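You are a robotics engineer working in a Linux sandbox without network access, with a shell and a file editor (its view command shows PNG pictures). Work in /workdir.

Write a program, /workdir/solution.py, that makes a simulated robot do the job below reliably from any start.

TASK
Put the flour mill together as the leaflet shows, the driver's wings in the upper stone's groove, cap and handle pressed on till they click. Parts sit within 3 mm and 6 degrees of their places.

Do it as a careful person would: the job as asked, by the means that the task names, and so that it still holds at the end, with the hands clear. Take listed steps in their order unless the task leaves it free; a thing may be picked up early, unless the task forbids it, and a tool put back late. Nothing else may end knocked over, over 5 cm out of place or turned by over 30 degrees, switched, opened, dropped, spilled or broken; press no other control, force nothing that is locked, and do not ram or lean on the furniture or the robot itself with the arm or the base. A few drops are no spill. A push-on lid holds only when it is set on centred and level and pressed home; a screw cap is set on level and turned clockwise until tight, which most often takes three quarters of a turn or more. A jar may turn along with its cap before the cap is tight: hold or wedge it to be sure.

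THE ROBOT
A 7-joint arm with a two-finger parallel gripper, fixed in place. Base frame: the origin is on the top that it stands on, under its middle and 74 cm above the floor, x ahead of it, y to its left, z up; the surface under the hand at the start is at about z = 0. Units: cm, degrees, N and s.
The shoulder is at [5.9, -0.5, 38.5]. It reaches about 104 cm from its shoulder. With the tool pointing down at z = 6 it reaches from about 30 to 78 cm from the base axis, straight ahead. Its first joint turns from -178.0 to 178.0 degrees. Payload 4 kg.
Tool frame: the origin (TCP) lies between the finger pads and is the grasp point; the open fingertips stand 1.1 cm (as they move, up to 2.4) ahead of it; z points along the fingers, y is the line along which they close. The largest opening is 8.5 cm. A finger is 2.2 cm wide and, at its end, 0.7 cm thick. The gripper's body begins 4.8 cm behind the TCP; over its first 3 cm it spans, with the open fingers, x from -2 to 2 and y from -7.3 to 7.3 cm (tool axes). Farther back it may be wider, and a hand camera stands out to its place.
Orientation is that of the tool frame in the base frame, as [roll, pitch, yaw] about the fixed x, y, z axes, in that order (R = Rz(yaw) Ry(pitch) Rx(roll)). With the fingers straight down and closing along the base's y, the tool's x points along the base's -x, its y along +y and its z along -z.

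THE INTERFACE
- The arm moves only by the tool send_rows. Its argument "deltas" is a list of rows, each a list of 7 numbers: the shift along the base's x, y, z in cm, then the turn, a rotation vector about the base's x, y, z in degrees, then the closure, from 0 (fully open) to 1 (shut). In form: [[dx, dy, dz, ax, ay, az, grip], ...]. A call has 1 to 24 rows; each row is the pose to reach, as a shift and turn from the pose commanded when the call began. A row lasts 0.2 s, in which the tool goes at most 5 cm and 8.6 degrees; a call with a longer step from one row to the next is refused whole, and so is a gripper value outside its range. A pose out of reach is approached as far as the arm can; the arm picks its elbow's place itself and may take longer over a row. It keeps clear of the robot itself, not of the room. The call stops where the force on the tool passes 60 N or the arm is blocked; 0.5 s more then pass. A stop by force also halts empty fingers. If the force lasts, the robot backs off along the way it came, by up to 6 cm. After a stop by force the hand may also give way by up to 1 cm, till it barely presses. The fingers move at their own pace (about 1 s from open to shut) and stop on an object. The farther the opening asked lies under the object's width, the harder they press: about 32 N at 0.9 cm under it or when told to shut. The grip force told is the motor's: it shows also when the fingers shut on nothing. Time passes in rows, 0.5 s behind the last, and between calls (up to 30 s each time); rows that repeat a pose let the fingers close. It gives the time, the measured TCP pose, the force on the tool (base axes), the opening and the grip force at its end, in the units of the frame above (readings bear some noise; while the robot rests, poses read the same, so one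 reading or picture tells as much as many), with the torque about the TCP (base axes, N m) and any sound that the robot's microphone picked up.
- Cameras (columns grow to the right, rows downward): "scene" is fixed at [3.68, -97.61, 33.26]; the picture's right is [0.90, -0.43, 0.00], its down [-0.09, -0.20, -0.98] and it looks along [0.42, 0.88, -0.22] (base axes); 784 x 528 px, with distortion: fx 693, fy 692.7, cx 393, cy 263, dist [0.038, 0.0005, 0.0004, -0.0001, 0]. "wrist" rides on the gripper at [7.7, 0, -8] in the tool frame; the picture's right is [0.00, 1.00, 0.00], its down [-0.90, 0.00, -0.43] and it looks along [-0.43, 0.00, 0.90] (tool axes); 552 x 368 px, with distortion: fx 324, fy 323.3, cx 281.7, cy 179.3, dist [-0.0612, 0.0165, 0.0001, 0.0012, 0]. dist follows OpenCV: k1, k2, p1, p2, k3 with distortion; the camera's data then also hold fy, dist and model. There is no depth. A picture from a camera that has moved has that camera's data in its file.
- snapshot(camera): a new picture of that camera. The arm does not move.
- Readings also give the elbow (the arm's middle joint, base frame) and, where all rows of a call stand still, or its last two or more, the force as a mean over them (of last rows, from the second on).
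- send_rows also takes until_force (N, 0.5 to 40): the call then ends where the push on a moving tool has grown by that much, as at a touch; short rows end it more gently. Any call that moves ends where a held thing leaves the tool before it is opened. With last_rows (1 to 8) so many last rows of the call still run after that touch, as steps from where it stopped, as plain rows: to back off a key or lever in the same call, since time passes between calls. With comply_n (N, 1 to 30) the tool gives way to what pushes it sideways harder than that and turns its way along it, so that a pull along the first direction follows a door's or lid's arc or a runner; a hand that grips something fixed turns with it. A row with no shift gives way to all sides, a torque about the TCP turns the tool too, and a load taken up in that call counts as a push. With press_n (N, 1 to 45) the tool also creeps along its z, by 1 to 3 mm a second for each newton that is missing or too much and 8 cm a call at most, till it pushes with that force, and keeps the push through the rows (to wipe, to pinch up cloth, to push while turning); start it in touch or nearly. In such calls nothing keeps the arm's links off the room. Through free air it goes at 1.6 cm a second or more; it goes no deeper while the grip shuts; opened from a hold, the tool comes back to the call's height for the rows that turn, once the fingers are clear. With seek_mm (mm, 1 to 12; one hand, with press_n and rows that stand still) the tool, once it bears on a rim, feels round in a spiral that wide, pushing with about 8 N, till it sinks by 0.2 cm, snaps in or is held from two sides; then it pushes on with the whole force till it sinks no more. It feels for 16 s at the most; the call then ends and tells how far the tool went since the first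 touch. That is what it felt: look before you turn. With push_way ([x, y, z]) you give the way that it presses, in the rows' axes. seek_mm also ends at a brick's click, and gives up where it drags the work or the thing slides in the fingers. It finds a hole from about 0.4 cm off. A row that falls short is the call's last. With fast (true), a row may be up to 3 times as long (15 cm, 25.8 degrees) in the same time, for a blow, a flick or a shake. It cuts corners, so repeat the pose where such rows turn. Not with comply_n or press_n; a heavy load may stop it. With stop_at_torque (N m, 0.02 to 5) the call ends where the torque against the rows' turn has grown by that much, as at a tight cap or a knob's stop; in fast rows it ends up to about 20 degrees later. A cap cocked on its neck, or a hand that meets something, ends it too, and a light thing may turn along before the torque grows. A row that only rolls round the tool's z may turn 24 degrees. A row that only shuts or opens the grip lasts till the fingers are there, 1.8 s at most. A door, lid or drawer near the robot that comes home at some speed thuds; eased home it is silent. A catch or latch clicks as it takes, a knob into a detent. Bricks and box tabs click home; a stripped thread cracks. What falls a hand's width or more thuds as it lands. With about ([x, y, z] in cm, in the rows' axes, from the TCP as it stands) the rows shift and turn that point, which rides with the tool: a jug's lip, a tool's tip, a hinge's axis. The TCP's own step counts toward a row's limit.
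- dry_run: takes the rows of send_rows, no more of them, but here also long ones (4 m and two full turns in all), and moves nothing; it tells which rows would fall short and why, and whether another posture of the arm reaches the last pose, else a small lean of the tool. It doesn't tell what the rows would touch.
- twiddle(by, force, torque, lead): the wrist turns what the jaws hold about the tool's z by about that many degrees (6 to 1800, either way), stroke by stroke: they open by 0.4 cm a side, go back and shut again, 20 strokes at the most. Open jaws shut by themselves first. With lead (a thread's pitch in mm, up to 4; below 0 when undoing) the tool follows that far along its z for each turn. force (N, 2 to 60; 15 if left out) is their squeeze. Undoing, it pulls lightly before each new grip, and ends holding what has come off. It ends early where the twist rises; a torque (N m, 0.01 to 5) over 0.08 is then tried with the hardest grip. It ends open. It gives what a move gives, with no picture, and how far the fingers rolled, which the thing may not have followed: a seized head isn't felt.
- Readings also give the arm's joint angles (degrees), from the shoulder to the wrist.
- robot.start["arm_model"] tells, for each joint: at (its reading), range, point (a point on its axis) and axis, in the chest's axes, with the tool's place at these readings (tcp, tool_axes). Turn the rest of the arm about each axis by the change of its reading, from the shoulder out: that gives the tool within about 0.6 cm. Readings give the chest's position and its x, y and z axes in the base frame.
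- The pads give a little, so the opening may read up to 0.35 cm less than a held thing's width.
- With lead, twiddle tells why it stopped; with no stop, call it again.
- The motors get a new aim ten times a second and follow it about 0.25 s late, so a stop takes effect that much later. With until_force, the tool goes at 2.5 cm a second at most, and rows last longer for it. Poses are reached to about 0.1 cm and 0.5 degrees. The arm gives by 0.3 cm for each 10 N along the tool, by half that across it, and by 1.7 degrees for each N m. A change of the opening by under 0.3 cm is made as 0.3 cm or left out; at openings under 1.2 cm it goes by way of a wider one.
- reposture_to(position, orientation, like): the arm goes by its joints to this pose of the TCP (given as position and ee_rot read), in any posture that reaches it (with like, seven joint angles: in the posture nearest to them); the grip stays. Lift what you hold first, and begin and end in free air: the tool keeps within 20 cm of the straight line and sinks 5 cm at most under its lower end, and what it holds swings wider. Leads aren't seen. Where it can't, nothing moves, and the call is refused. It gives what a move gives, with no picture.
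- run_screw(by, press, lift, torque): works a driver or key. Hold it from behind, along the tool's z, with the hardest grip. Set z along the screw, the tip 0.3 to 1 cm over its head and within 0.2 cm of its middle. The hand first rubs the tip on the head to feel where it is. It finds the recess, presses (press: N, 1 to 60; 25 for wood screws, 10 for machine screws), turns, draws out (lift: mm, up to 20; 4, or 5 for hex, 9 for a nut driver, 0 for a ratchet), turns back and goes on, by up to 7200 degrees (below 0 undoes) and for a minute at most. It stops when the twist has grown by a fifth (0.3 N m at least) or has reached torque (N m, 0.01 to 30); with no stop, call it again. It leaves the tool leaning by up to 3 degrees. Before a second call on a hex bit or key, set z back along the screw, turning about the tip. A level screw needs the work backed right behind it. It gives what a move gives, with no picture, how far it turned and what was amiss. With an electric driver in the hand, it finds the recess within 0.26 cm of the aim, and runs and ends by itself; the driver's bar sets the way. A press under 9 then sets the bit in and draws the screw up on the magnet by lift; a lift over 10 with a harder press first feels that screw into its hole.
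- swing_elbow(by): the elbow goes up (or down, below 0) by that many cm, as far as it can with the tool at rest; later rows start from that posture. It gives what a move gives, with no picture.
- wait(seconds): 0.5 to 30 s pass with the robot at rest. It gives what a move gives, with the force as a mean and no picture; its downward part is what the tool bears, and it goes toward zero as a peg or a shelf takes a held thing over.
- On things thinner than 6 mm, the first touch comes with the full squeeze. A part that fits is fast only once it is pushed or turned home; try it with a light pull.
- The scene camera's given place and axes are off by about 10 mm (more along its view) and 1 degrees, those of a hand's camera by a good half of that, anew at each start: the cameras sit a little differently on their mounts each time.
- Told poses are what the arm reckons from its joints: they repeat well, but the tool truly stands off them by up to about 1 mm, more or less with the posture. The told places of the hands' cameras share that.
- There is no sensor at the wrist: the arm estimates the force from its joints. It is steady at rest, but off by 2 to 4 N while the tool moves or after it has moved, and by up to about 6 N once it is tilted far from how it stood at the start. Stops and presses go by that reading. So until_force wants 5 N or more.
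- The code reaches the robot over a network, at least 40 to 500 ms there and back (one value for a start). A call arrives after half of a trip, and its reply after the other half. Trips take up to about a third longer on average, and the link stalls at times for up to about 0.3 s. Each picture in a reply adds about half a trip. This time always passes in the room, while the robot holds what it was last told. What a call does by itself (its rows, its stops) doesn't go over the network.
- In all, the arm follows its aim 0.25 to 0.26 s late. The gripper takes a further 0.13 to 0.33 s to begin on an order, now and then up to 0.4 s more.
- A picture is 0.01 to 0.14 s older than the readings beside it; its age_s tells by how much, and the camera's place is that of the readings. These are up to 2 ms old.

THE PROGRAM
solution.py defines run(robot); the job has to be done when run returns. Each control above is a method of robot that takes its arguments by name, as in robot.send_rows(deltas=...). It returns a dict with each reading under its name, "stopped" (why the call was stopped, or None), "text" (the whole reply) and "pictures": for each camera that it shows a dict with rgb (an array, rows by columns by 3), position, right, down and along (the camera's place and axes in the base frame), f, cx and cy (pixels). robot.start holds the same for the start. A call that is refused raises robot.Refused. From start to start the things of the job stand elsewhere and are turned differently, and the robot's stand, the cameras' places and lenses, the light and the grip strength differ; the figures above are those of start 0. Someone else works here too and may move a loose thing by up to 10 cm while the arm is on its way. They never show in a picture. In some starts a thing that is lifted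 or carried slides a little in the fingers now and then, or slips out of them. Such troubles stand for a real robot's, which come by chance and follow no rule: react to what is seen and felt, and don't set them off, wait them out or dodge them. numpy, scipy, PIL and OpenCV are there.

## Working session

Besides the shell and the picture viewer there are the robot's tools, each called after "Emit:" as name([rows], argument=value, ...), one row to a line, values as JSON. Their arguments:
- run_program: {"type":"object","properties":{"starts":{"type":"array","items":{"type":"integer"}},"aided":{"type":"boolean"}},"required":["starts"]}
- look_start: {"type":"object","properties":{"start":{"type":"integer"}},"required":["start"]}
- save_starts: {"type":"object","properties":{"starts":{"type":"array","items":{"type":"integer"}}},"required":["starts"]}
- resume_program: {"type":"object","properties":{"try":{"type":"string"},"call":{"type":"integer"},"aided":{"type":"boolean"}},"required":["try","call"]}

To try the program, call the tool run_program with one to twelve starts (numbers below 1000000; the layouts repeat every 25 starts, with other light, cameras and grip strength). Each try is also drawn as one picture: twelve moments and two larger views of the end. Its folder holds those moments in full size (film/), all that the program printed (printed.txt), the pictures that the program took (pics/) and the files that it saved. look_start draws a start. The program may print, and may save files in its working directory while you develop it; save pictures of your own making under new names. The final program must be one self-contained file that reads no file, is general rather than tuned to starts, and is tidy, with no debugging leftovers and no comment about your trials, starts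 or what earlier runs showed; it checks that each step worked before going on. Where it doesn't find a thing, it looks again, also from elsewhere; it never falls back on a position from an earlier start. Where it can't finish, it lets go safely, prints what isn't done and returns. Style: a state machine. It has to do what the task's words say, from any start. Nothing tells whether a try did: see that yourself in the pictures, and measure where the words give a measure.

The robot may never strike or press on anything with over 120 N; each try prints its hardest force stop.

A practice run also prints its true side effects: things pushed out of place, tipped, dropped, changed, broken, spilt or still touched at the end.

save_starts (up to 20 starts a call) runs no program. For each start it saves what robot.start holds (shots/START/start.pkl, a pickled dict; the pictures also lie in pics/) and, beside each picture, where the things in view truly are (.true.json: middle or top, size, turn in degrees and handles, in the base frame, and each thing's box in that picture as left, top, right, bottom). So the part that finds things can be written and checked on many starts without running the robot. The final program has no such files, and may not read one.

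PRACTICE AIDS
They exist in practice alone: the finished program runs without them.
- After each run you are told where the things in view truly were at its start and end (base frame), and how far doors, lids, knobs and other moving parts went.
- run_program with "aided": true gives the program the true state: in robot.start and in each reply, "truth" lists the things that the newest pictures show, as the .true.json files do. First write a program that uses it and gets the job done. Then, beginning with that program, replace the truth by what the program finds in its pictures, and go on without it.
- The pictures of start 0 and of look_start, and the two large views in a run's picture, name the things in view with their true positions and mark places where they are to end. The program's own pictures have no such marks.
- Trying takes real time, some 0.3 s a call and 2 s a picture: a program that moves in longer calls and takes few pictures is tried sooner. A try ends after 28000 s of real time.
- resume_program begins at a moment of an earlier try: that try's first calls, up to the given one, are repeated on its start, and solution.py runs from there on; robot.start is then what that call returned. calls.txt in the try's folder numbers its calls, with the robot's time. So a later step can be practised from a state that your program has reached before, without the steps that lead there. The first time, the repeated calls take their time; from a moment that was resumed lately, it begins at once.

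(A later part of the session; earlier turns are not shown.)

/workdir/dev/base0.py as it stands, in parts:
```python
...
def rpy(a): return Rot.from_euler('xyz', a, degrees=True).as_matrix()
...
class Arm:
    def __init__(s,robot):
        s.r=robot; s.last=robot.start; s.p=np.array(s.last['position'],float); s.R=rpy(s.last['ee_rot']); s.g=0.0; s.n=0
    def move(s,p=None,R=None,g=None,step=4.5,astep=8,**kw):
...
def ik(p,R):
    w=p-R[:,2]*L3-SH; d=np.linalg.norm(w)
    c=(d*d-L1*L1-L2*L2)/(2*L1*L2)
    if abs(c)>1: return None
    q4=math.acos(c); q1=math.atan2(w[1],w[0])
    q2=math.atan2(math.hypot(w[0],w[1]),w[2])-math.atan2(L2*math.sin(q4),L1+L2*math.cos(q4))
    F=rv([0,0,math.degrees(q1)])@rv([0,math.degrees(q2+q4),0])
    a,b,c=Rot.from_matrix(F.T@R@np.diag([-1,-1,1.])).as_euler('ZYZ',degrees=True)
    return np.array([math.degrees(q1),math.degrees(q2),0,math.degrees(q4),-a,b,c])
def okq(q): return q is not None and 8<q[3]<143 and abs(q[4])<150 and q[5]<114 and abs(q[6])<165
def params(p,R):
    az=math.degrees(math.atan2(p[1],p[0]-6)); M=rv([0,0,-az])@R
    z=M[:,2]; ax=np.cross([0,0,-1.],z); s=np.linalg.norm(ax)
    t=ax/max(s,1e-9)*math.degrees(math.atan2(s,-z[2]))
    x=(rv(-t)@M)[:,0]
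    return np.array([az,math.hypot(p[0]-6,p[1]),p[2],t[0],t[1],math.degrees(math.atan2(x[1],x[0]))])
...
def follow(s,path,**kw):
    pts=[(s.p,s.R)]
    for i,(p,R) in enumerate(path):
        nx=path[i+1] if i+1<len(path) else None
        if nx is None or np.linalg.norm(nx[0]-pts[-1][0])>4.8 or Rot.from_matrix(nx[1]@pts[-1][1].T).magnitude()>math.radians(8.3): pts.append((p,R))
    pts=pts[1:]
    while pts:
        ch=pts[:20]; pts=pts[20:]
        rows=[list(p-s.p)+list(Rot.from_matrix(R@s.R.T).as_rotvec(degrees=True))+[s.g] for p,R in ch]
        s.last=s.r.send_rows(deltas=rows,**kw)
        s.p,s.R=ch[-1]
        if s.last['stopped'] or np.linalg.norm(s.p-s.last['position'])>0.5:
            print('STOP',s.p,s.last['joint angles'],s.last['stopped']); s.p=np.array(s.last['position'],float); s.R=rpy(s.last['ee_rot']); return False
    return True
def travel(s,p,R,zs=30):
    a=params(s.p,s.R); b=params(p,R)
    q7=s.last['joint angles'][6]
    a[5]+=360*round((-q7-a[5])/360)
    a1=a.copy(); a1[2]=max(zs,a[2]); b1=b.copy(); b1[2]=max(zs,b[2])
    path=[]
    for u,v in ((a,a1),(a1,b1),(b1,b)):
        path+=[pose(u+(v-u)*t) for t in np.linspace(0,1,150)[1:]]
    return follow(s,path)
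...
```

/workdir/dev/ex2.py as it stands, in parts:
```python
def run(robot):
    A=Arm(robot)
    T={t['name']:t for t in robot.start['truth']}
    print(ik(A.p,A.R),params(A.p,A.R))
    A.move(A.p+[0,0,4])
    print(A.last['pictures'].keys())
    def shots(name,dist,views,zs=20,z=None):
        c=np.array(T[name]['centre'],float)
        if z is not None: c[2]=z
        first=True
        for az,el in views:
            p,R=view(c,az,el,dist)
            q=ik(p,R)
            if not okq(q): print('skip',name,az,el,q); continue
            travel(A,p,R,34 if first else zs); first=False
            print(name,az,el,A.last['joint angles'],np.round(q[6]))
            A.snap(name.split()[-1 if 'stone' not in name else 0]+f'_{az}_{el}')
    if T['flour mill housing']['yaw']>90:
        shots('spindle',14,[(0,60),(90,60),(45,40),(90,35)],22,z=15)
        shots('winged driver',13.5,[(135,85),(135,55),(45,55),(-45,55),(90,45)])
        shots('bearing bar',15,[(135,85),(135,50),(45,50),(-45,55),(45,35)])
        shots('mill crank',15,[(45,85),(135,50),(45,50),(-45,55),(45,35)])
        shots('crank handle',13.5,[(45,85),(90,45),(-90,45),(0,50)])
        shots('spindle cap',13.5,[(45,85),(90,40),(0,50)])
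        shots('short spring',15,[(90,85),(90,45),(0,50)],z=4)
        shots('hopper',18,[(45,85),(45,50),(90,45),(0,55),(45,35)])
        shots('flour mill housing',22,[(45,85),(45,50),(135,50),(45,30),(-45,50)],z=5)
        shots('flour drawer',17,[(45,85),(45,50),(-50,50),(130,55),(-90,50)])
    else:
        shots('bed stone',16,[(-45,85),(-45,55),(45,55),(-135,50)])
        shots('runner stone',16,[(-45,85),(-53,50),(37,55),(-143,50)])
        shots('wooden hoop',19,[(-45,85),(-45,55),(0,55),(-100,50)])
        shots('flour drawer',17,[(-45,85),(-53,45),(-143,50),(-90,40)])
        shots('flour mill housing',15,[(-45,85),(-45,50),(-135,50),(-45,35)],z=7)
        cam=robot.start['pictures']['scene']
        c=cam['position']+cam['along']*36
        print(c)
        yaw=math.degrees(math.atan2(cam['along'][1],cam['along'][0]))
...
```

```bash
cd /workdir; python3 - <<'E'
s=open('/workdir/dev/base0.py').read()
s=s.replace("round((-q7-a[5])/360)","round((q7-a[5])/360)").replace("-a,b,c])","-a,b,-c])")
open('/workdir/dev/base0.py','w').write(s)
exec(s)
for st in (1,4,9,5):
    d=pickle.load(open(f'shots/{st}/start.pkl','rb')); p=np.array(d['position']);R=rpy(d['ee_rot'])
    print(d['joint angles'],ik(p,R),params(p,R)[5])
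s=open('/workdir/dev/ex2.py').read()
s=s.replace("            print(name,az,el,A.last['joint angles'],np.round(q[6]))\n","            open('log.txt','a').write(str((name,az,el,A.last['joint angles'],np.round(q)))+'\\n')\n")
s=s.replace("(135,85)","(135,72)").replace("(45,85)","(45,72)").replace("(90,85)","(90,72)").replace("(-45,85)","(-45,72)")
open('/workdir/dev/ex2.py','w').write(s)
E
cat dev/base0.py dev/ex2.py > solution.py
```

```text
[-48.5, 14.0, 3.6, 103.8, -1.0, 62.3, -127.7] [ -51.14   14.08    0.    103.66   -0.     62.26 -128.96] -128.95728184764545
[45.3, 34.0, -6.8, 80.6, 4.1, 65.7, 127.4] [ 49.47  33.66   0.    80.8   -0.    65.54 130.53] 130.5259149510078
[55.0, 17.9, -5.1, 95.9, 1.7, 66.3, 119.4] [ 59.06  17.69   0.    96.    -0.    66.31 120.94] 120.94485015443502
[-22.3, 20.0, -50.1, 102.0, 16.6, 65.9, 147.0] [ 15.73  13.19   0.   103.19  -0.03  63.72 164.28] 164.24657700278027
```

Emit:
run_program(starts=[5,2], aided=true)

```text
start 5: the program ran to its end; ended at 173 s after 95 calls; force stops 0; side effects: none; picture: runs/008_start5/film.png
truly, at the start (base frame, cm): flour mill housing middle [53.0, 10.9, 3.5], turned 137.0 degrees; bed stone middle [76.9, 6.9, 2.1], turned -51.0 degrees; runner stone middle [90.3, -4.1, 2.1], turned 45.0 degrees; wooden hoop middle [72.1, -19.6, 3.7], turned -131.0 degrees; flour drawer middle [63.7, -7.5, 2.9], turned -51.0 degrees; spindle middle [23.0, 25.1, 8.8], turned 135.0 degrees; winged driver middle [42.8, 25.1, 2.2], turned 135.0 degrees; short spring middle [25.6, 34.5, 2.6], turned -125.0 degrees; hopper middle [34.6, 18.4, 3.3], turned 135.0 degrees; bearing bar middle [46.5, 31.3, 1.9], turned 135.0 degrees; mill crank middle [32.5, 35.4, 2.5], turned 135.0 degrees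; crank handle middle [43.7, 40.4, 2.2], turned -178.0 degrees; spindle cap middle [34.4, 41.6, 2.0], turned -129.0 degrees; flour mill leaflet middle [36.4, -11.3, 13.3], turned 137.0 degrees; hopper board middle [35.0, 28.6, 1.9], turned 135.0 degrees
truly, at the end (base frame, cm): flour mill housing middle [53.0, 10.9, 3.5], turned 137.0 degrees; bed stone middle [76.9, 6.9, 2.1], turned -51.0 degrees; runner stone middle [90.3, -4.1, 2.1], turned 45.0 degrees; wooden hoop middle [72.1, -19.6, 3.7], turned -131.0 degrees; flour drawer middle [63.7, -7.5, 2.9], turned -51.0 degrees; spindle middle [23.0, 25.1, 8.8], turned 135.0 degrees; winged driver middle [42.8, 25.1, 2.2], turned 135.0 degrees; short spring middle [25.6, 34.5, 2.6], turned -125.0 degrees; hopper middle [34.6, 18.4, 3.3], turned 135.0 degrees; bearing bar middle [46.5, 31.3, 1.9], turned 135.0 degrees; mill crank middle [32.5, 35.4, 2.5], turned 135.0 degrees; crank handle middle [43.7, 40.4, 2.2], turned -178.0 degrees; spindle cap middle [34.4, 41.6, 2.0], turned -129.0 degrees; millstone board middle [72.9, -6.7, 0.5], turned 135.0 degrees; flour mill leaflet middle [36.4, -11.3, 13.3], turned 137.0 degrees; bakery box left front ear middle [50.7, 18.1, -21.9], turned to -0.0 degrees (shut 90.0, open 0.0)
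truly, parts that move: bakery box right front ear turns from 90 (shut) to 0 (open) degrees: -0 at the start, -0 to -0 on the way, -0 at the end; bakery box front wall turns from 90 (shut) to 0 (open) degrees: 0 at the start, 0 to 0 on the way, 0 at the end; bakery box left front ear turns from 90 (shut) to 0 (open) degrees: -0 at the start, -0 to -0 on the way, -0 at the end
[ 15.73  13.19   0.   103.19  -0.03  63.72 164.28] [ 15.75  37.72  34.53   0.03   0.1  164.25]
dict_keys([])

start 2: the program ran to its end; ended at 96 s after 63 calls; force stops 0; side effects: none; picture: runs/008_start2/film.png
truly, at the start (base frame, cm): flour mill housing middle [53.6, -11.7, 3.5], turned 49.0 degrees; bed stone middle [48.0, -32.6, 2.1], turned -168.0 degrees; runner stone middle [29.7, -42.8, 2.1], turned -53.0 degrees; wooden hoop middle [16.5, -22.4, 3.4], turned -32.0 degrees; flour drawer middle [36.0, -20.3, 2.9], turned 37.0 degrees; spindle middle [67.5, 19.4, 8.8], turned 45.0 degrees; winged driver middle [67.5, -0.4, 2.2], turned 45.0 degrees; short spring middle [78.1, 6.0, 2.6], turned 117.0 degrees; hopper middle [60.8, 7.8, 3.3], turned 45.0 degrees; bearing bar middle [73.8, -4.0, 1.9], turned 45.0 degrees; mill crank middle [81.1, 11.6, 2.5], turned 147.0 degrees; crank handle middle [71.2, 10.2, 2.2], turned 46.0 degrees; spindle cap middle [87.5, 4.8, 2.0], turned 24.0 degrees; millstone board middle [33.9, -29.9, 0.5], turned 37.0 degrees; flour mill leaflet middle [34.0, 11.5, 13.3], turned 43.0 degrees; hopper board middle [71.1, 7.4, 1.9], turned 45.0 degrees
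truly, at the end (base frame, cm): flour mill housing middle [53.6, -11.7, 3.5], turned 49.0 degrees; bed stone middle [48.0, -32.6, 2.1], turned -168.0 degrees; runner stone middle [29.7, -42.8, 2.1], turned -53.0 degrees; wooden hoop middle [16.5, -22.4, 3.4], turned -32.0 degrees; flour drawer middle [36.0, -20.3, 2.9], turned 37.0 degrees; short spring middle [78.1, 6.0, 2.6], turned 117.0 degrees; bearing bar middle [73.8, -4.0, 1.9], turned 45.0 degrees; mill crank middle [81.1, 11.6, 2.5], turned 147.0 degrees; spindle cap middle [87.5, 4.8, 2.0], turned 24.0 degrees; millstone board middle [33.9, -29.9, 0.5], turned 37.0 degrees
[ -24.15   30.39    0.     88.76   -0.     60.86 -155.85] [ -24.15   48.74   28.52    0.      0.   -155.85]
dict_keys([])
skip wooden hoop -45 72 [ -69.45   30.77    0.    151.42 -160.96    9.53 -174.53]
[ 24.07 -63.48  36.71]
[-74.11  55.48   0.    39.39   0.    85.14 -40.85]
0 8.52 82.5
0.3 5.92 84.5
0.6 3.44 86.3
0.8 1.73 88.1
1 0.0 90.0
[ -74.11   55.48    0.     39.39    0.     85.14 -130.85]
0 8.52 96.3
```

```bash
cd /workdir; cat runs/008_start5/log.txt | head -50; cat > dev/mont.py <<'E'
import cv2,numpy as np,pickle,sys,glob,os
def g(f,cam=None):
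    o=pickle.load(open(f,'rb'))['pictures']; return (o[cam] if cam else list(o.values())[0])['rgb'][:,:,::-1]
def grid(ims,n):
    h=max(i.shape[0] for i in ims); w=max(i.shape[1] for i in ims)
    ims=[cv2.copyMakeBorder(np.ascontiguousarray(i),0,h-i.shape[0],0,w-i.shape[1],cv2.BORDER_CONSTANT) for i in ims]
    while len(ims)%n: ims.append(np.zeros_like(ims[0]))
    return np.vstack([np.hstack(ims[i:i+n]) for i in range(0,len(ims),n)])
def lab(i,t):
    i=np.ascontiguousarray(i); cv2.putText(i,t,(3,14),0,0.5,(0,255,255),1); return i
def z(im,f): return cv2.resize(im,None,fx=f,fy=f,interpolation=cv2.INTER_CUBIC)
E
python3 -c "
import sys; sys.path.insert(0,'dev')
from mont import *
fs=sum([sorted(glob.glob(f'runs/008_start5/{n}_*.pkl')) for n in ('spindle','driver','handle','cap','spring')],[])
cv2.imwrite('tmp/m.png',grid([lab(z(g(f)[::-1,::-1][88:288,170:370],1.6),os.path.basename(f)) for f in fs],5))
"
```

```text
('spindle', 0, 60, [33.2, 23.7, -26.6, 127.9, 12.0, 33.7, -68.2], array([ 54.,  21.,   0., 129.,  -7.,  33., -48.]))
('spindle', 90, 60, [21.9, 29.4, -46.5, 127.1, 35.4, 41.7, -3.8], array([ 57.,  21.,   0., 128.,   4.,  34.,  29.]))
('spindle', 45, 40, [29.0, 41.1, -35.7, 106.2, 17.2, 64.6, -28.5], array([ 53.,  35.,   0., 107.,  -4.,  62.,  -5.]))
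('spindle', 90, 35, [41.0, 45.6, -41.5, 104.3, 34.0, 75.1, -10.2], array([ 68.,  37.,   0., 105.,  12.,  65.,  15.]))
('winged driver', 135, 72, [-2.8, 63.4, -47.9, 102.4, 55.7, 43.1, 62.5], array([ 26.,  51.,   0., 104., -15.,  29., 122.]))
('winged driver', 135, 55, [14.3, 57.4, -38.8, 106.9, 67.7, 45.5, 38.6], array([ 39.,  49.,   0., 108.,  24.,  24.,  74.]))
('winged driver', 45, 55, [19.1, 55.4, -25.7, 98.4, 33.2, 44.3, -18.2], array([35., 52.,  0., 99.,  3., 39.,  8.]))
('winged driver', -45, 55, [21.3, 51.0, -12.2, 104.5, 0.9, 27.9, -75.0], array([ 29.,  50.,   0., 105., -19.,  29., -57.]))
('winged driver', 90, 45, [25.4, 60.0, -30.7, 92.6, 48.3, 59.2, 8.8], array([44., 55.,  0., 94., 19., 47., 31.]))
('bearing bar', 135, 72, [6.0, 64.3, -45.8, 89.5, 47.0, 48.3, 68.2], array([ 31.,  54.,   0.,  91., -12.,  38., 113.]))
('bearing bar', 135, 50, [26.1, 59.4, -34.8, 92.9, 60.4, 52.9, 42.8], array([47., 53.,  0., 94., 25., 36., 68.]))
('bearing bar', 45, 50, [26.5, 63.4, -24.6, 73.2, 25.8, 64.0, -11.1], array([39., 60.,  0., 74.,  2., 60.,  5.]))
('bearing bar', -45, 55, [27.0, 54.0, -9.0, 90.8, -2.9, 37.7, -75.2], array([ 32.,  53.,   0.,  91., -15.,  39., -65.]))
('bearing bar', 45, 35, [32.2, 76.6, -23.0, 44.3, 22.7, 91.9, -4.5], array([40., 75.,  0., 45.,  3., 90.,  5.]))
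('mill crank', 45, 72, [48.5, 44.8, -8.3, 119.0, 38.1, 11.6, -46.2], array([ 54.,  44.,   0., 119.,   8.,   9., -17.]))
('mill crank', 135, 50, [41.1, 55.6, -34.6, 102.9, 58.7, 51.2, 23.4], array([ 63.,  49.,   0., 104.,  25.,  34.,  50.]))
('mill crank', 45, 50, [37.6, 56.6, -24.2, 90.2, 22.4, 53.1, -25.4], array([52., 53.,  0., 91., -2., 50., -5.]))
('mill crank', -45, 55, [40.9, 47.6, -8.7, 108.1, -7.3, 24.8, -85.1], array([ 47.,  47.,   0., 109., -22.,  26., -72.]))
('mill crank', 45, 35, [39.2, 68.0, -25.5, 67.7, 19.0, 78.3, -19.7], array([51., 65.,  0., 68., -3., 76., -4.]))
('crank handle', 45, 72, [35.8, 54.4, -18.0, 97.4, 34.6, 26.2, -31.2], array([47., 52.,  0., 98.,  1., 22., -3.]))
('crank handle', 90, 45, [41.4, 69.5, -27.9, 62.1, 38.6, 74.1, 15.7], array([53., 66.,  0., 63., 13., 67., 30.]))
('crank handle', -90, 45, [31.6, 54.1, -11.2, 98.3, -21.6, 17.4, -107.2], array([ 39.,  53.,   0.,  99., -45.,  21., -87.]))
('crank handle', 0, 50, [32.2, 64.7, -20.6, 69.7, 10.1, 58.8, -49.2], array([ 42.,  62.,   0.,  71., -11.,  58., -35.]))
('spindle cap', 45, 72, [47.4, 51.2, -14.4, 107.3, 40.2, 19.6, -48.6], array([ 57.,  50.,   0., 108.,   6.,  15., -18.]))
('spindle cap', 90, 40, [48.5, 70.0, -31.1, 66.2, 39.4, 77.7, 4.5], array([62., 65.,  0., 67., 12., 70., 21.]))
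('spindle cap', 0, 50, [37.5, 59.8, -21.3, 84.4, 9.4, 47.8, -57.1], array([ 50.,  57.,   0.,  85., -15.,  48., -39.]))
('short spring', 90, 72, [43.2, 42.0, -16.8, 125.8, 44.9, 10.0, -9.3], array([ 55.,  40.,   0., 126., -30.,   9.,  64.]))
('short spring', 90, 45, [55.8, 52.5, -17.4, 96.0, 25.4, 54.9, 2.3], array([67., 51.,  0., 97., 10., 51., 16.]))
('short spring', 0, 50, [46.3, 46.4, -7.3, 107.5, -10.5, 36.1, -42.5], array([ 51.,  46.,   0., 108., -19.,  37., -35.]))
('hopper', 45, 72, [27.6, 34.6, -3.5, 135.8, 2.3, 2.5, 12.1], array([ 31.,  34.,   0., 136., -38.,   3.,  53.]))
('hopper', 45, 50, [35.4, 43.7, -0.1, 108.5, 3.9, 42.4, 6.4], array([ 35.,  43.,   0., 109.,   4.,  42.,   7.]))
('hopper', 90, 45, [44.1, 44.4, -5.3, 110.6, 24.8, 42.9, 20.9], array([ 48.,  44.,   0., 111.,  20.,  41.,  25.]))
('hopper', 0, 55, [30.8, 40.1, 4.5, 116.2, -13.0, 33.4, -15.5], array([ 28.,  40.,   0., 116.,  -8.,  32., -20.]))
('hopper', 45, 35, [37.1, 55.0, 0.1, 88.6, 4.3, 65.9, 5.2], array([37., 55.,  0., 89.,  4., 66.,  5.]))
('flour mill housing', 45, 72, [8.4, 37.1, -2.9, 104.0, -4.7, 32.9, 38.2], array([ 10.,  37.,   0., 104.,  -8.,  33.,  41.]))
('flour mill housing', 45, 50, [22.7, 52.5, 6.6, 72.8, 1.6, 67.9, 26.1], array([19., 53.,  0., 72.,  7., 68., 22.]))
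('flour mill housing', 135, 50, [22.2, 37.4, -7.0, 108.7, 33.3, 34.1, 79.8], array([ 27.,  37.,   0., 109.,  26.,  32.,  85.]))
('flour mill housing', 45, 30, [25.8, 77.7, 8.9, 27.4, 4.8, 107.2, 23.7], array([ 24.,  77.,   0.,  28.,  12., 107.,  21.]))
('flour mill housing', -45, 50, [12.1, 49.5, 18.0, 81.7, -26.3, 63.8, -29.4], array([  2.,  49.,   0.,  81., -12.,  61., -40.]))
('flour drawer', 45, 72, [-12.1, 53.1, -0.2, 84.0, -9.5, 39.2, 64.1], array([-12.,  53.,   0.,  84., -10.,  39.,  64.]))
('flour drawer', 45, 50, [3.5, 63.8, 10.8, 59.2, 0.9, 67.3, 46.5], array([-1., 64.,  0., 59., 11., 68., 41.]))
('flour drawer', -50, 50, [-4.8, 66.3, 20.9, 55.5, -28.1, 75.0, -23.4], array([-13.,  65.,   0.,  55.,  -9.,  71., -33.]))
('flour drawer', 130, 55, [-7.6, 52.5, -7.5, 86.6, 22.2, 36.3, 116.0], array([ -3.,  52.,   0.,  87.,  12.,  35., 124.]))
('flour drawer', -90, 50, [-3.1, 60.8, 27.0, 71.9, -42.5, 63.2, -47.7], array([-16.,  59.,   0.,  71., -17.,  55., -63.]))
```

View /workdir/tmp/m.png

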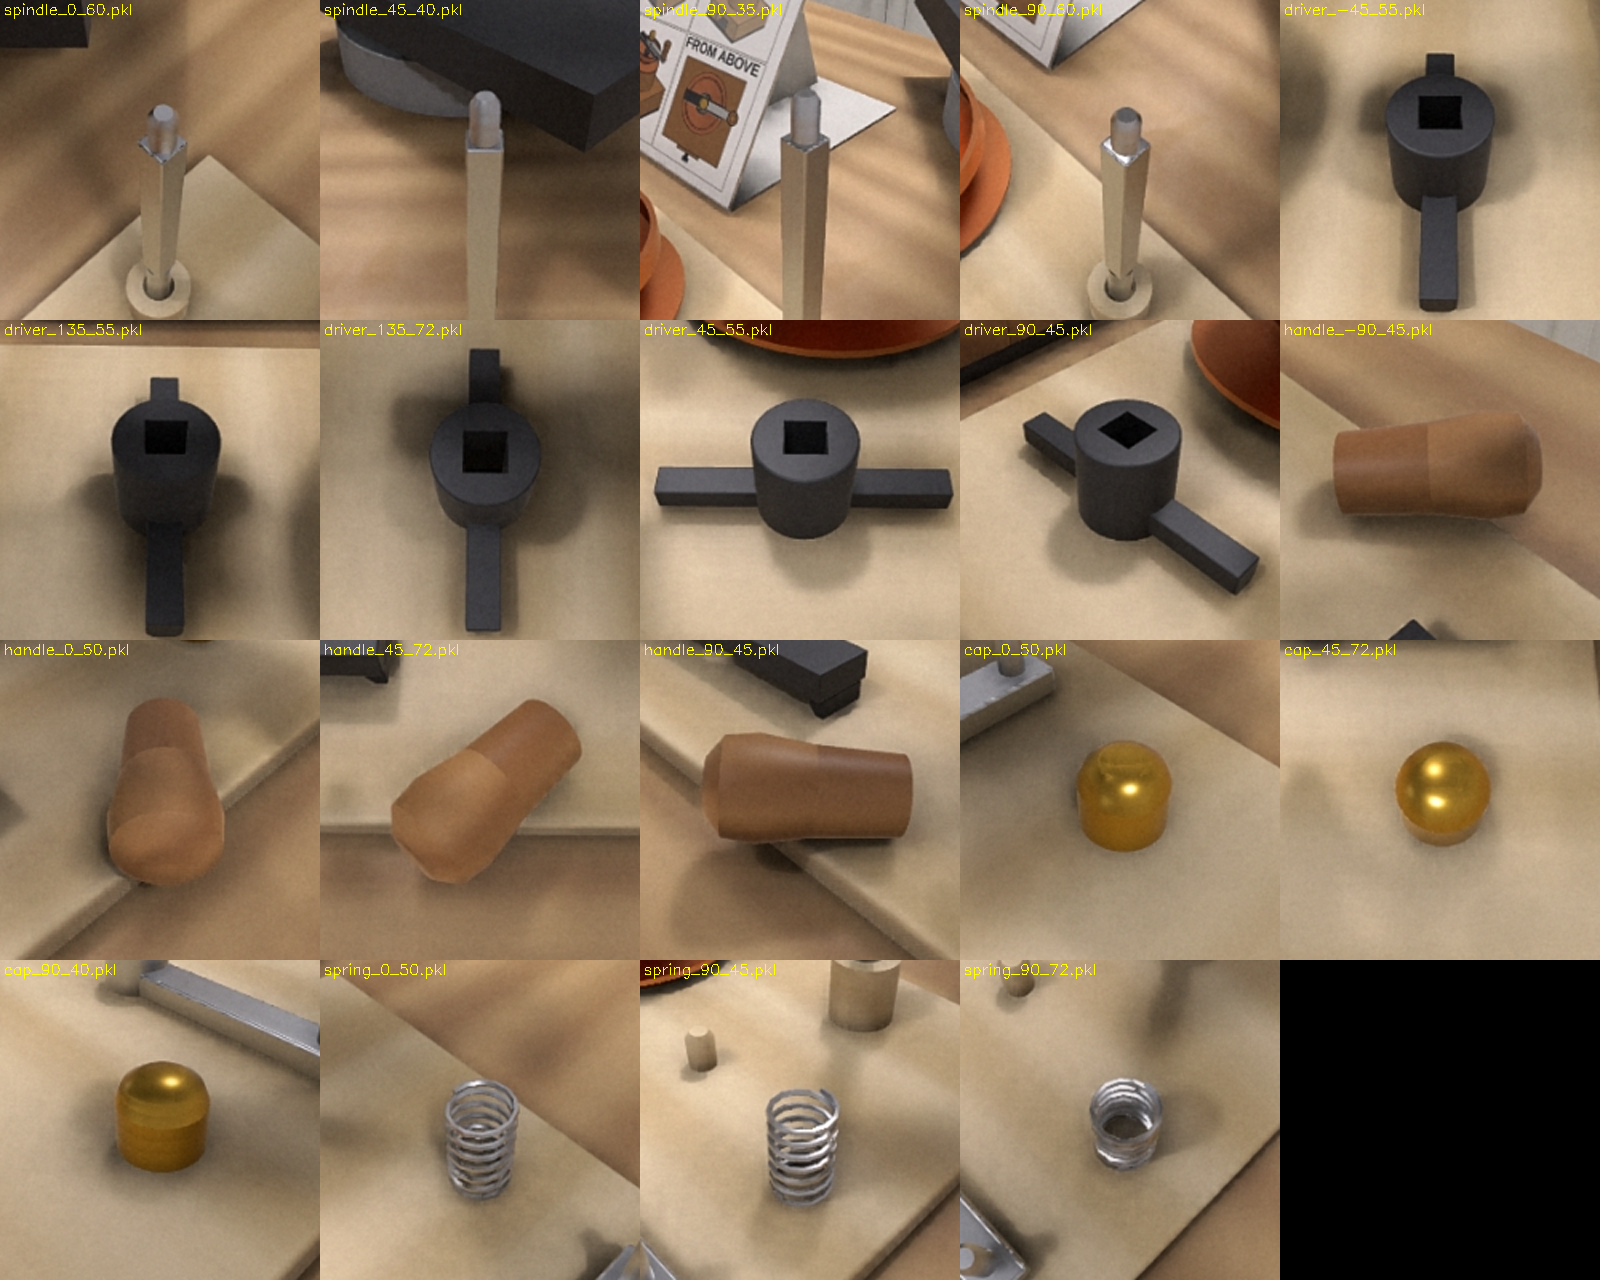

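```bash
cd /workdir; python3 -c "
import sys; sys.path.insert(0,'dev')
from mont import *
fs=sum([sorted(glob.glob(f'runs/008_start5/{n}_*.pkl')) for n in ('bar','crank','hopper','drawer')],[])
cv2.imwrite('tmp/m.png',grid([lab(z(g(f)[::-1,::-1][50:330,120:420],1.1),os.path.basename(f)) for f in fs],5))
fs=sorted(glob.glob('runs/008_start5/housing_*.pkl'))+sum([sorted(glob.glob(f'runs/008_start2/{n}_*.pkl')) for n in ('housing','bed','runner','hoop')],[])
cv2.imwrite('tmp/m2.png',grid([lab(z(g(f)[::-1,::-1][30:368,90:450],0.9),os.path.basename(f)) for f in fs],5))
"
```

```text
(no output)
```

View /workdir/tmp/m.png

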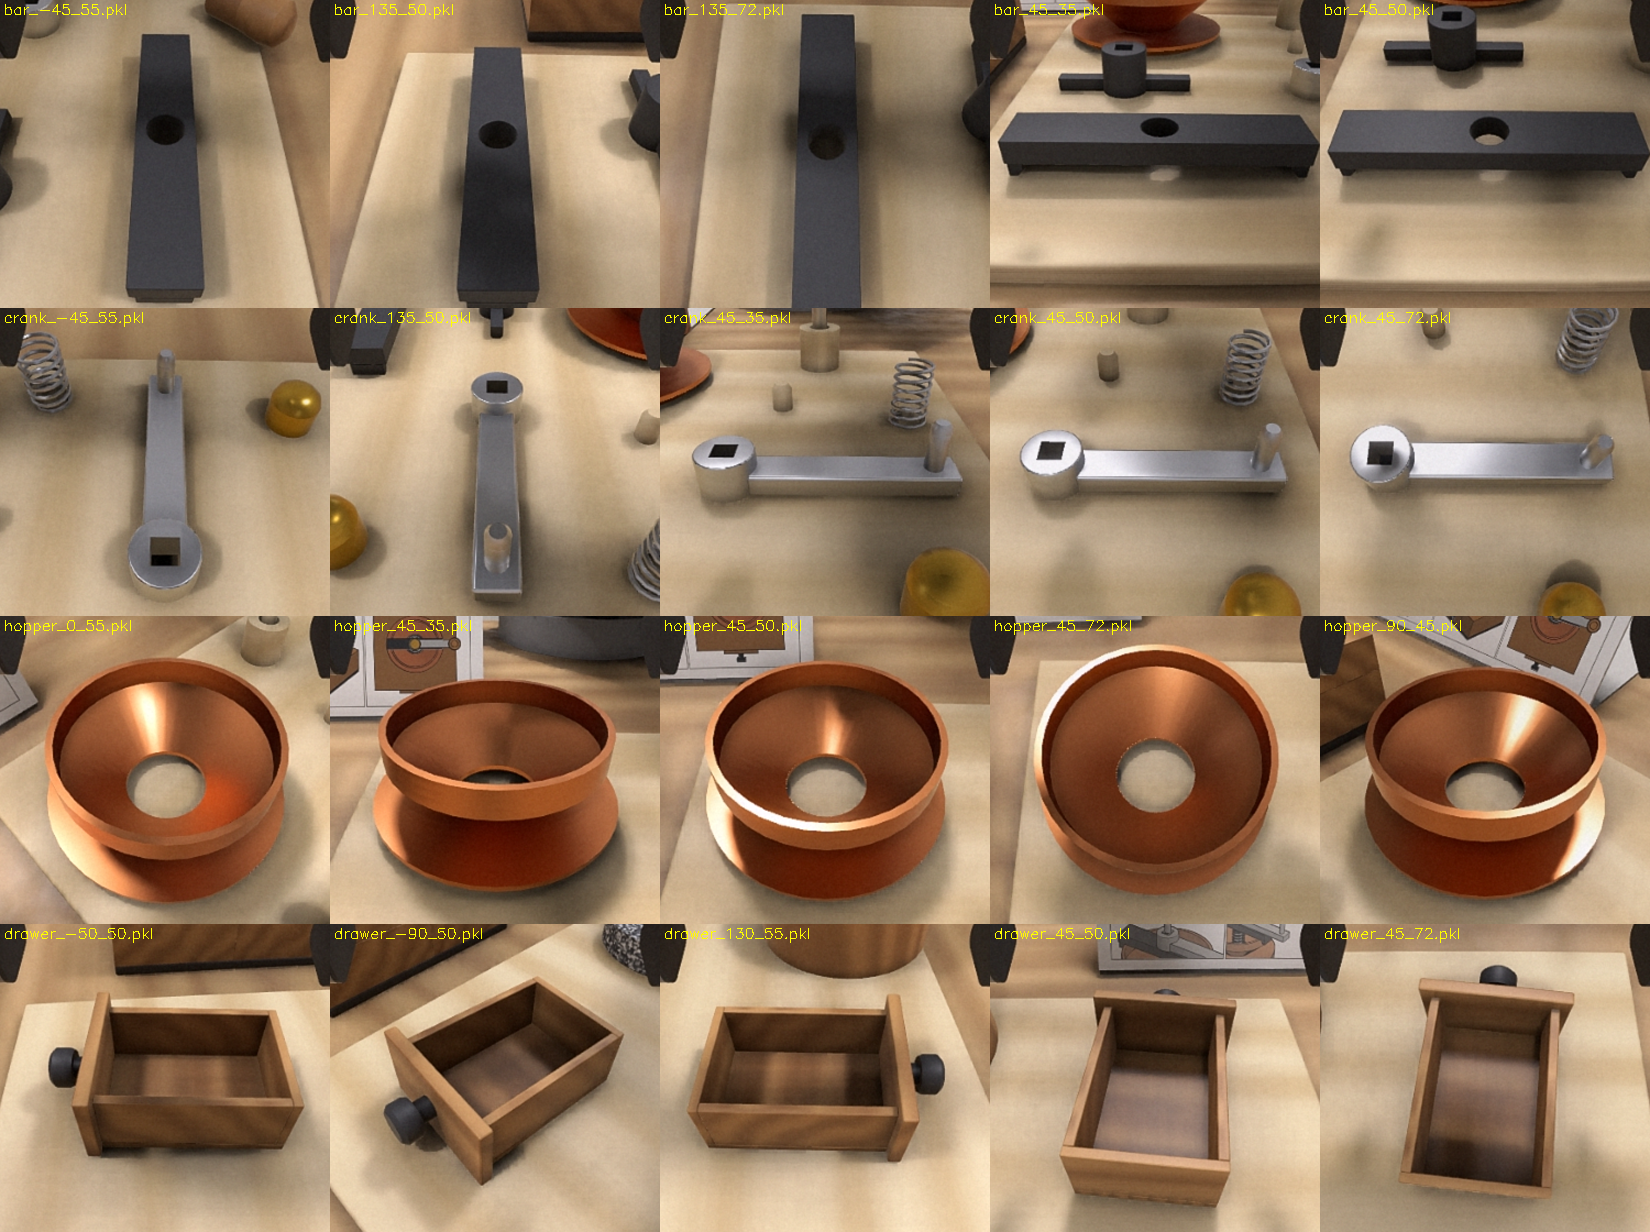

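View /workdir/tmp/m2.png

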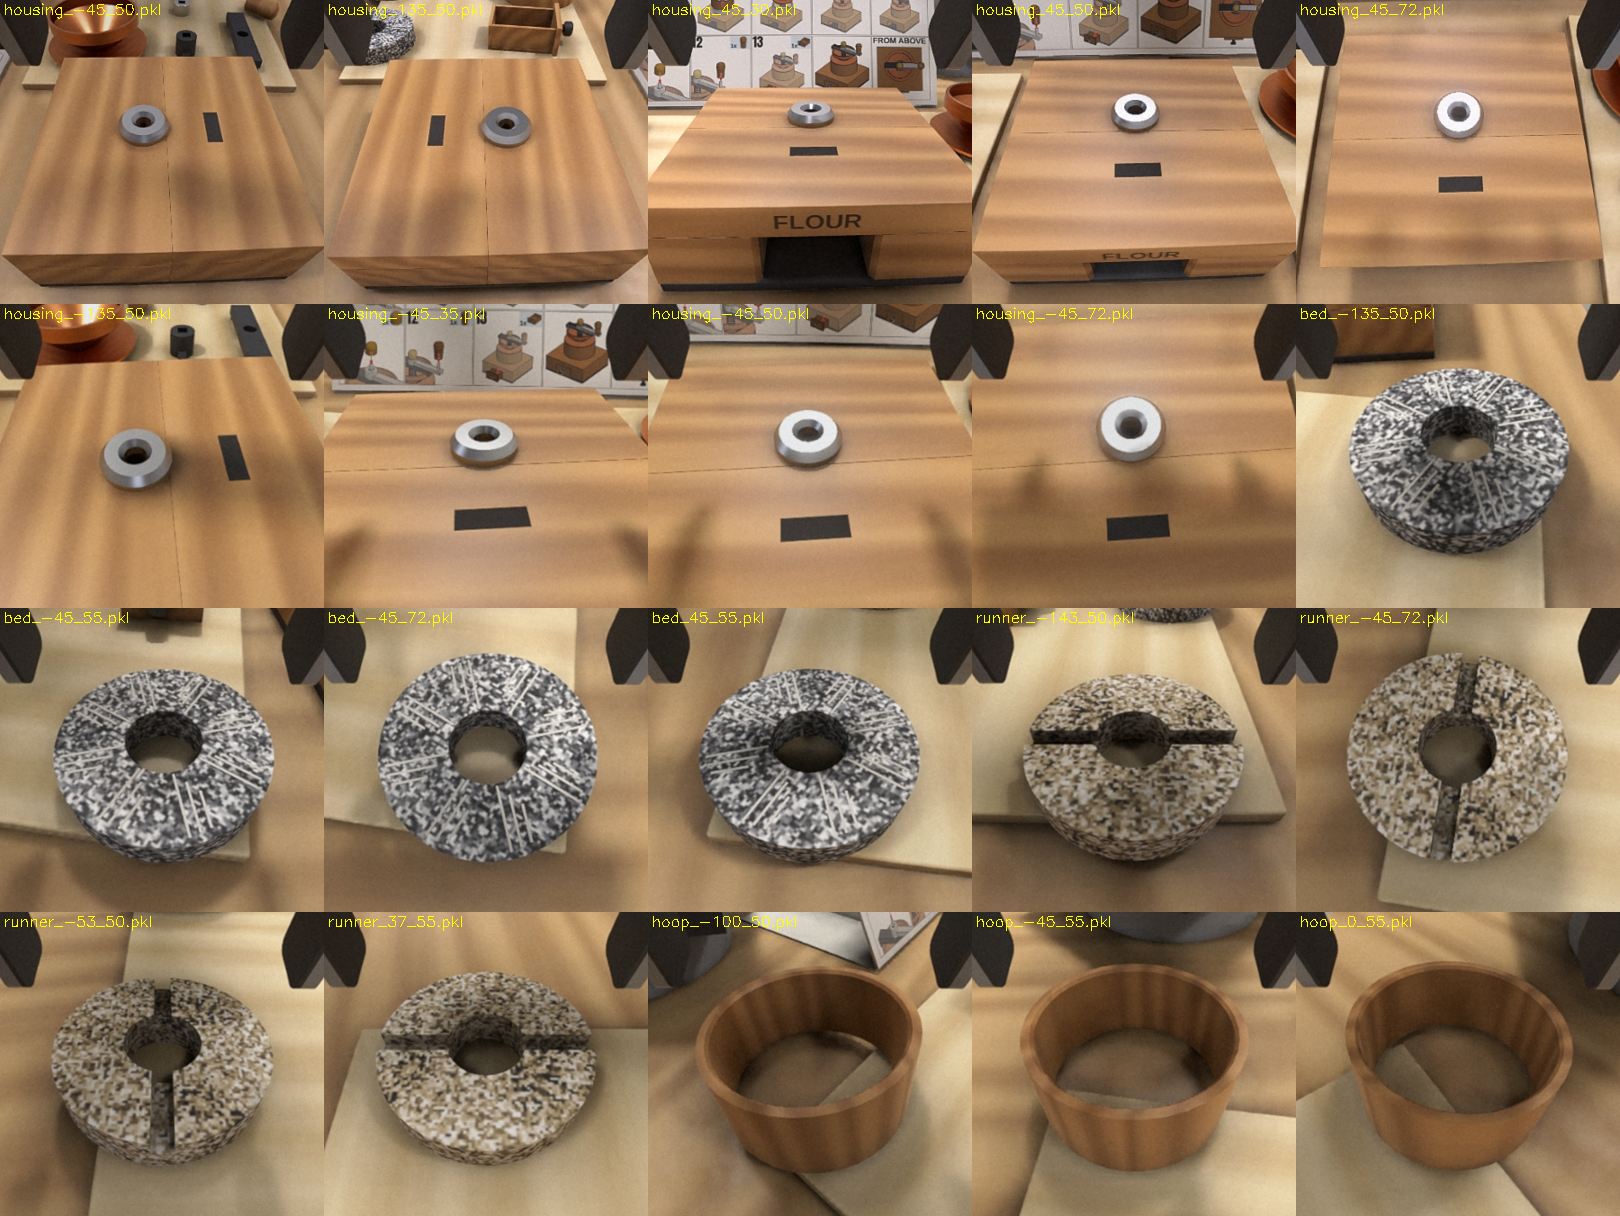

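```bash
cd /workdir; python3 -c "
import sys; sys.path.insert(0,'dev')
from mont import *
exec(open('dev/base0.py').read())
ims=[]
for n in ('180_0','180_0.6','180_1','90_0'):
    o=pickle.load(open(f'runs/008_start2/grip_{n}.pkl','rb')); c=o['pictures']['scene']; im=c['rgb'][:,:,::-1].copy()
    p=np.array(o['position']);R=rpy(o['ee_rot']); Rc=np.array([c['right'],c['down'],c['along']])
    print(o['position'],o['grip_width'])
    ims.append(im[:330,180:600])
w=[z(g(f'runs/008_start2/gripw_180_{n}.pkl'),0.76) for n in (0,0.3,0.6,1)]
cv2.imwrite('tmp/m.png',np.vstack([np.hstack(ims),np.hstack(w)]))
"
```

```text
Traceback (most recent call last):
  File "<string>", line 8, in <module>
    p=np.array(o['position']);R=rpy(o['ee_rot']); Rc=np.array([c['right'],c['down'],c['along']])
               ~^^^^^^^^^^^^
KeyError: 'position'
```

View /workdir/tmp/m.png

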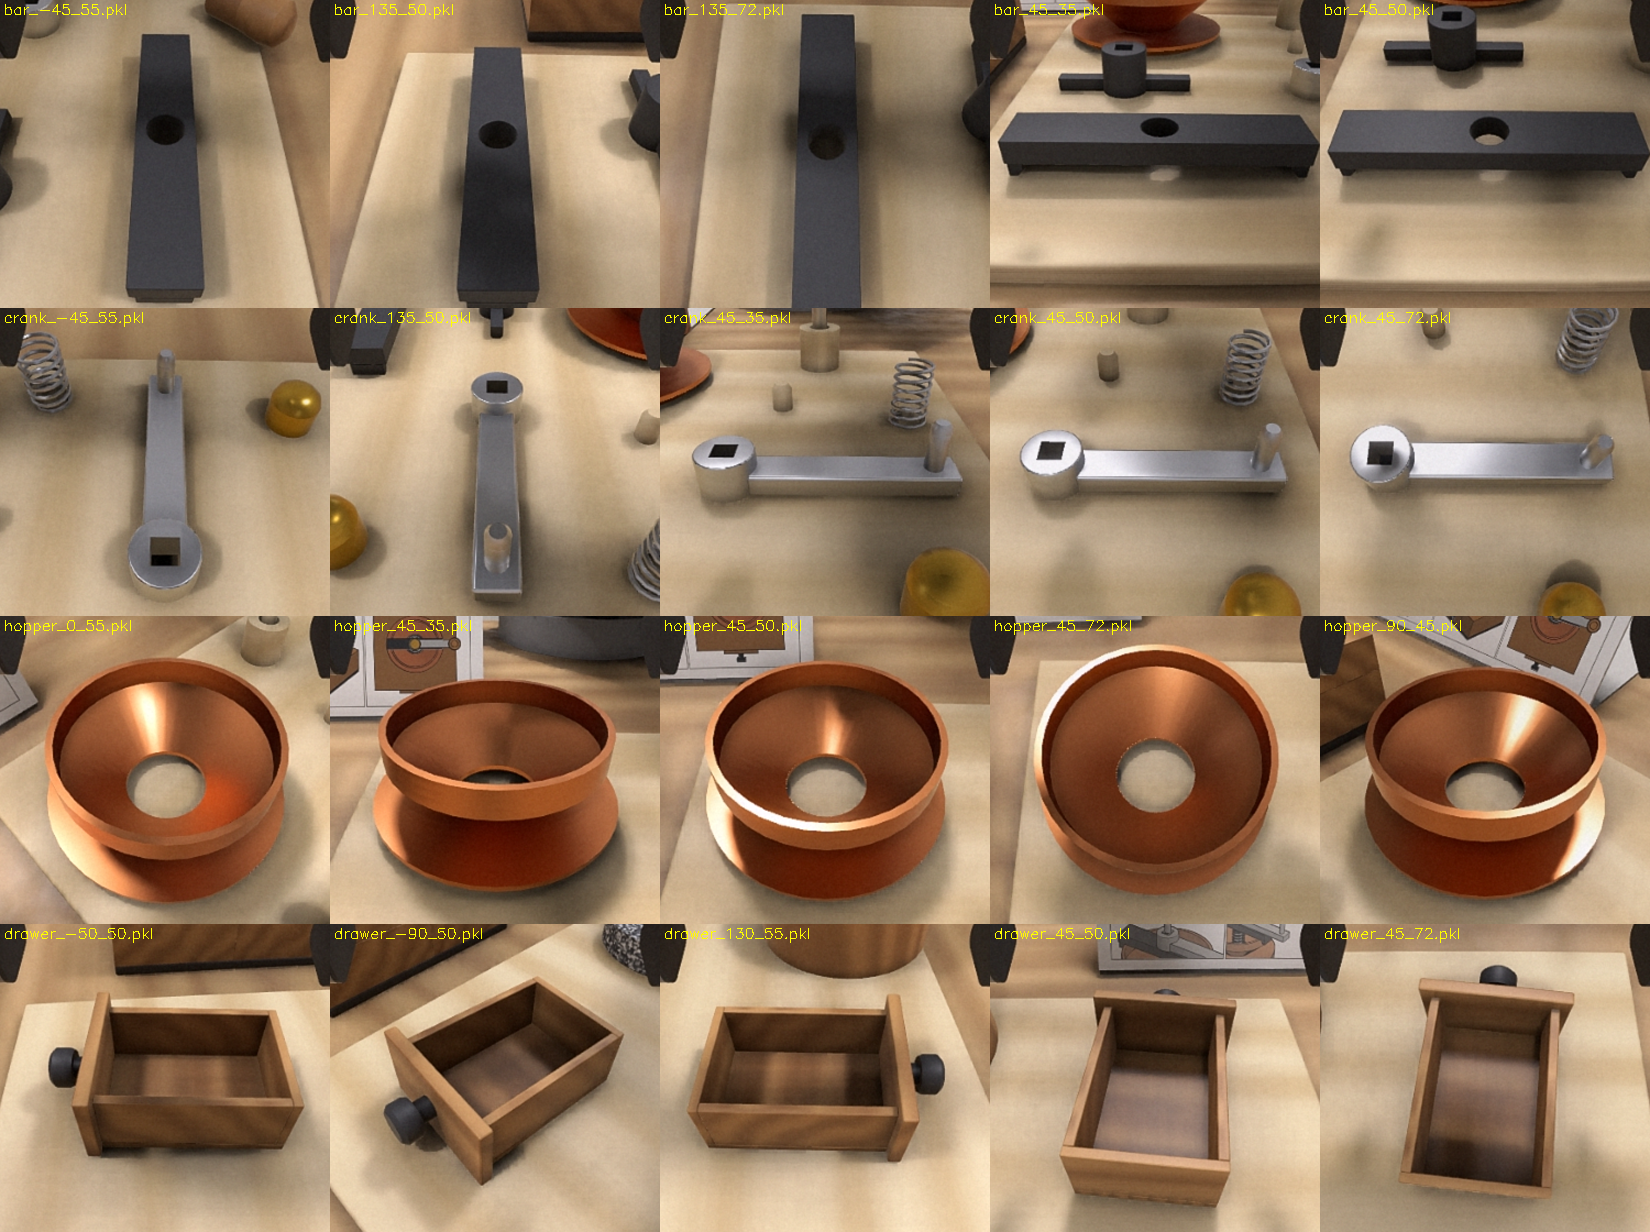

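```bash
cd /workdir; python3 -c "
import sys; sys.path.insert(0,'dev')
from mont import *
exec(open('dev/base0.py').read())
ims=[]
o=pickle.load(open(f'runs/008_start2/grip_180_0.pkl','rb')); print(o.keys(), o['text'][:300])
for n in ('180_0','180_0.6','180_1','90_0'):
    o=pickle.load(open(f'runs/008_start2/grip_{n}.pkl','rb')); c=o['pictures']['scene']; im=c['rgb'][:,:,::-1].copy()
    im=(255*(im/255.)**0.6).astype(np.uint8)
    ims.append(im[:420,180:600])
w=[z(g(f'runs/008_start2/gripw_180_{n}.pkl'),420/552.) for n in (0,0.3,0.6,1)]
cv2.imwrite('tmp/g.png',np.vstack([np.hstack(ims),np.hstack(w)]))
print({k:v for k,v in c.items() if k!='rgb'})
"
```

```text
dict_keys(['stopped', 'text', 'taken', 'truth', 'pictures']) taken
{'position': array([ 10.84, -91.89,  54.43]), 'right': array([ 0.91, -0.42,  0.  ]), 'down': array([-0.21, -0.45, -0.87]), 'along': array([ 0.37,  0.79, -0.49]), 'f': 695.4, 'cx': 393.0, 'cy': 263.0, 'fy': 695.1, 'dist': array([ 0.04,  0.  ,  0.  , -0.  ,  0.  ]), 'model': 'radial', 'age_s': 0.095}
```

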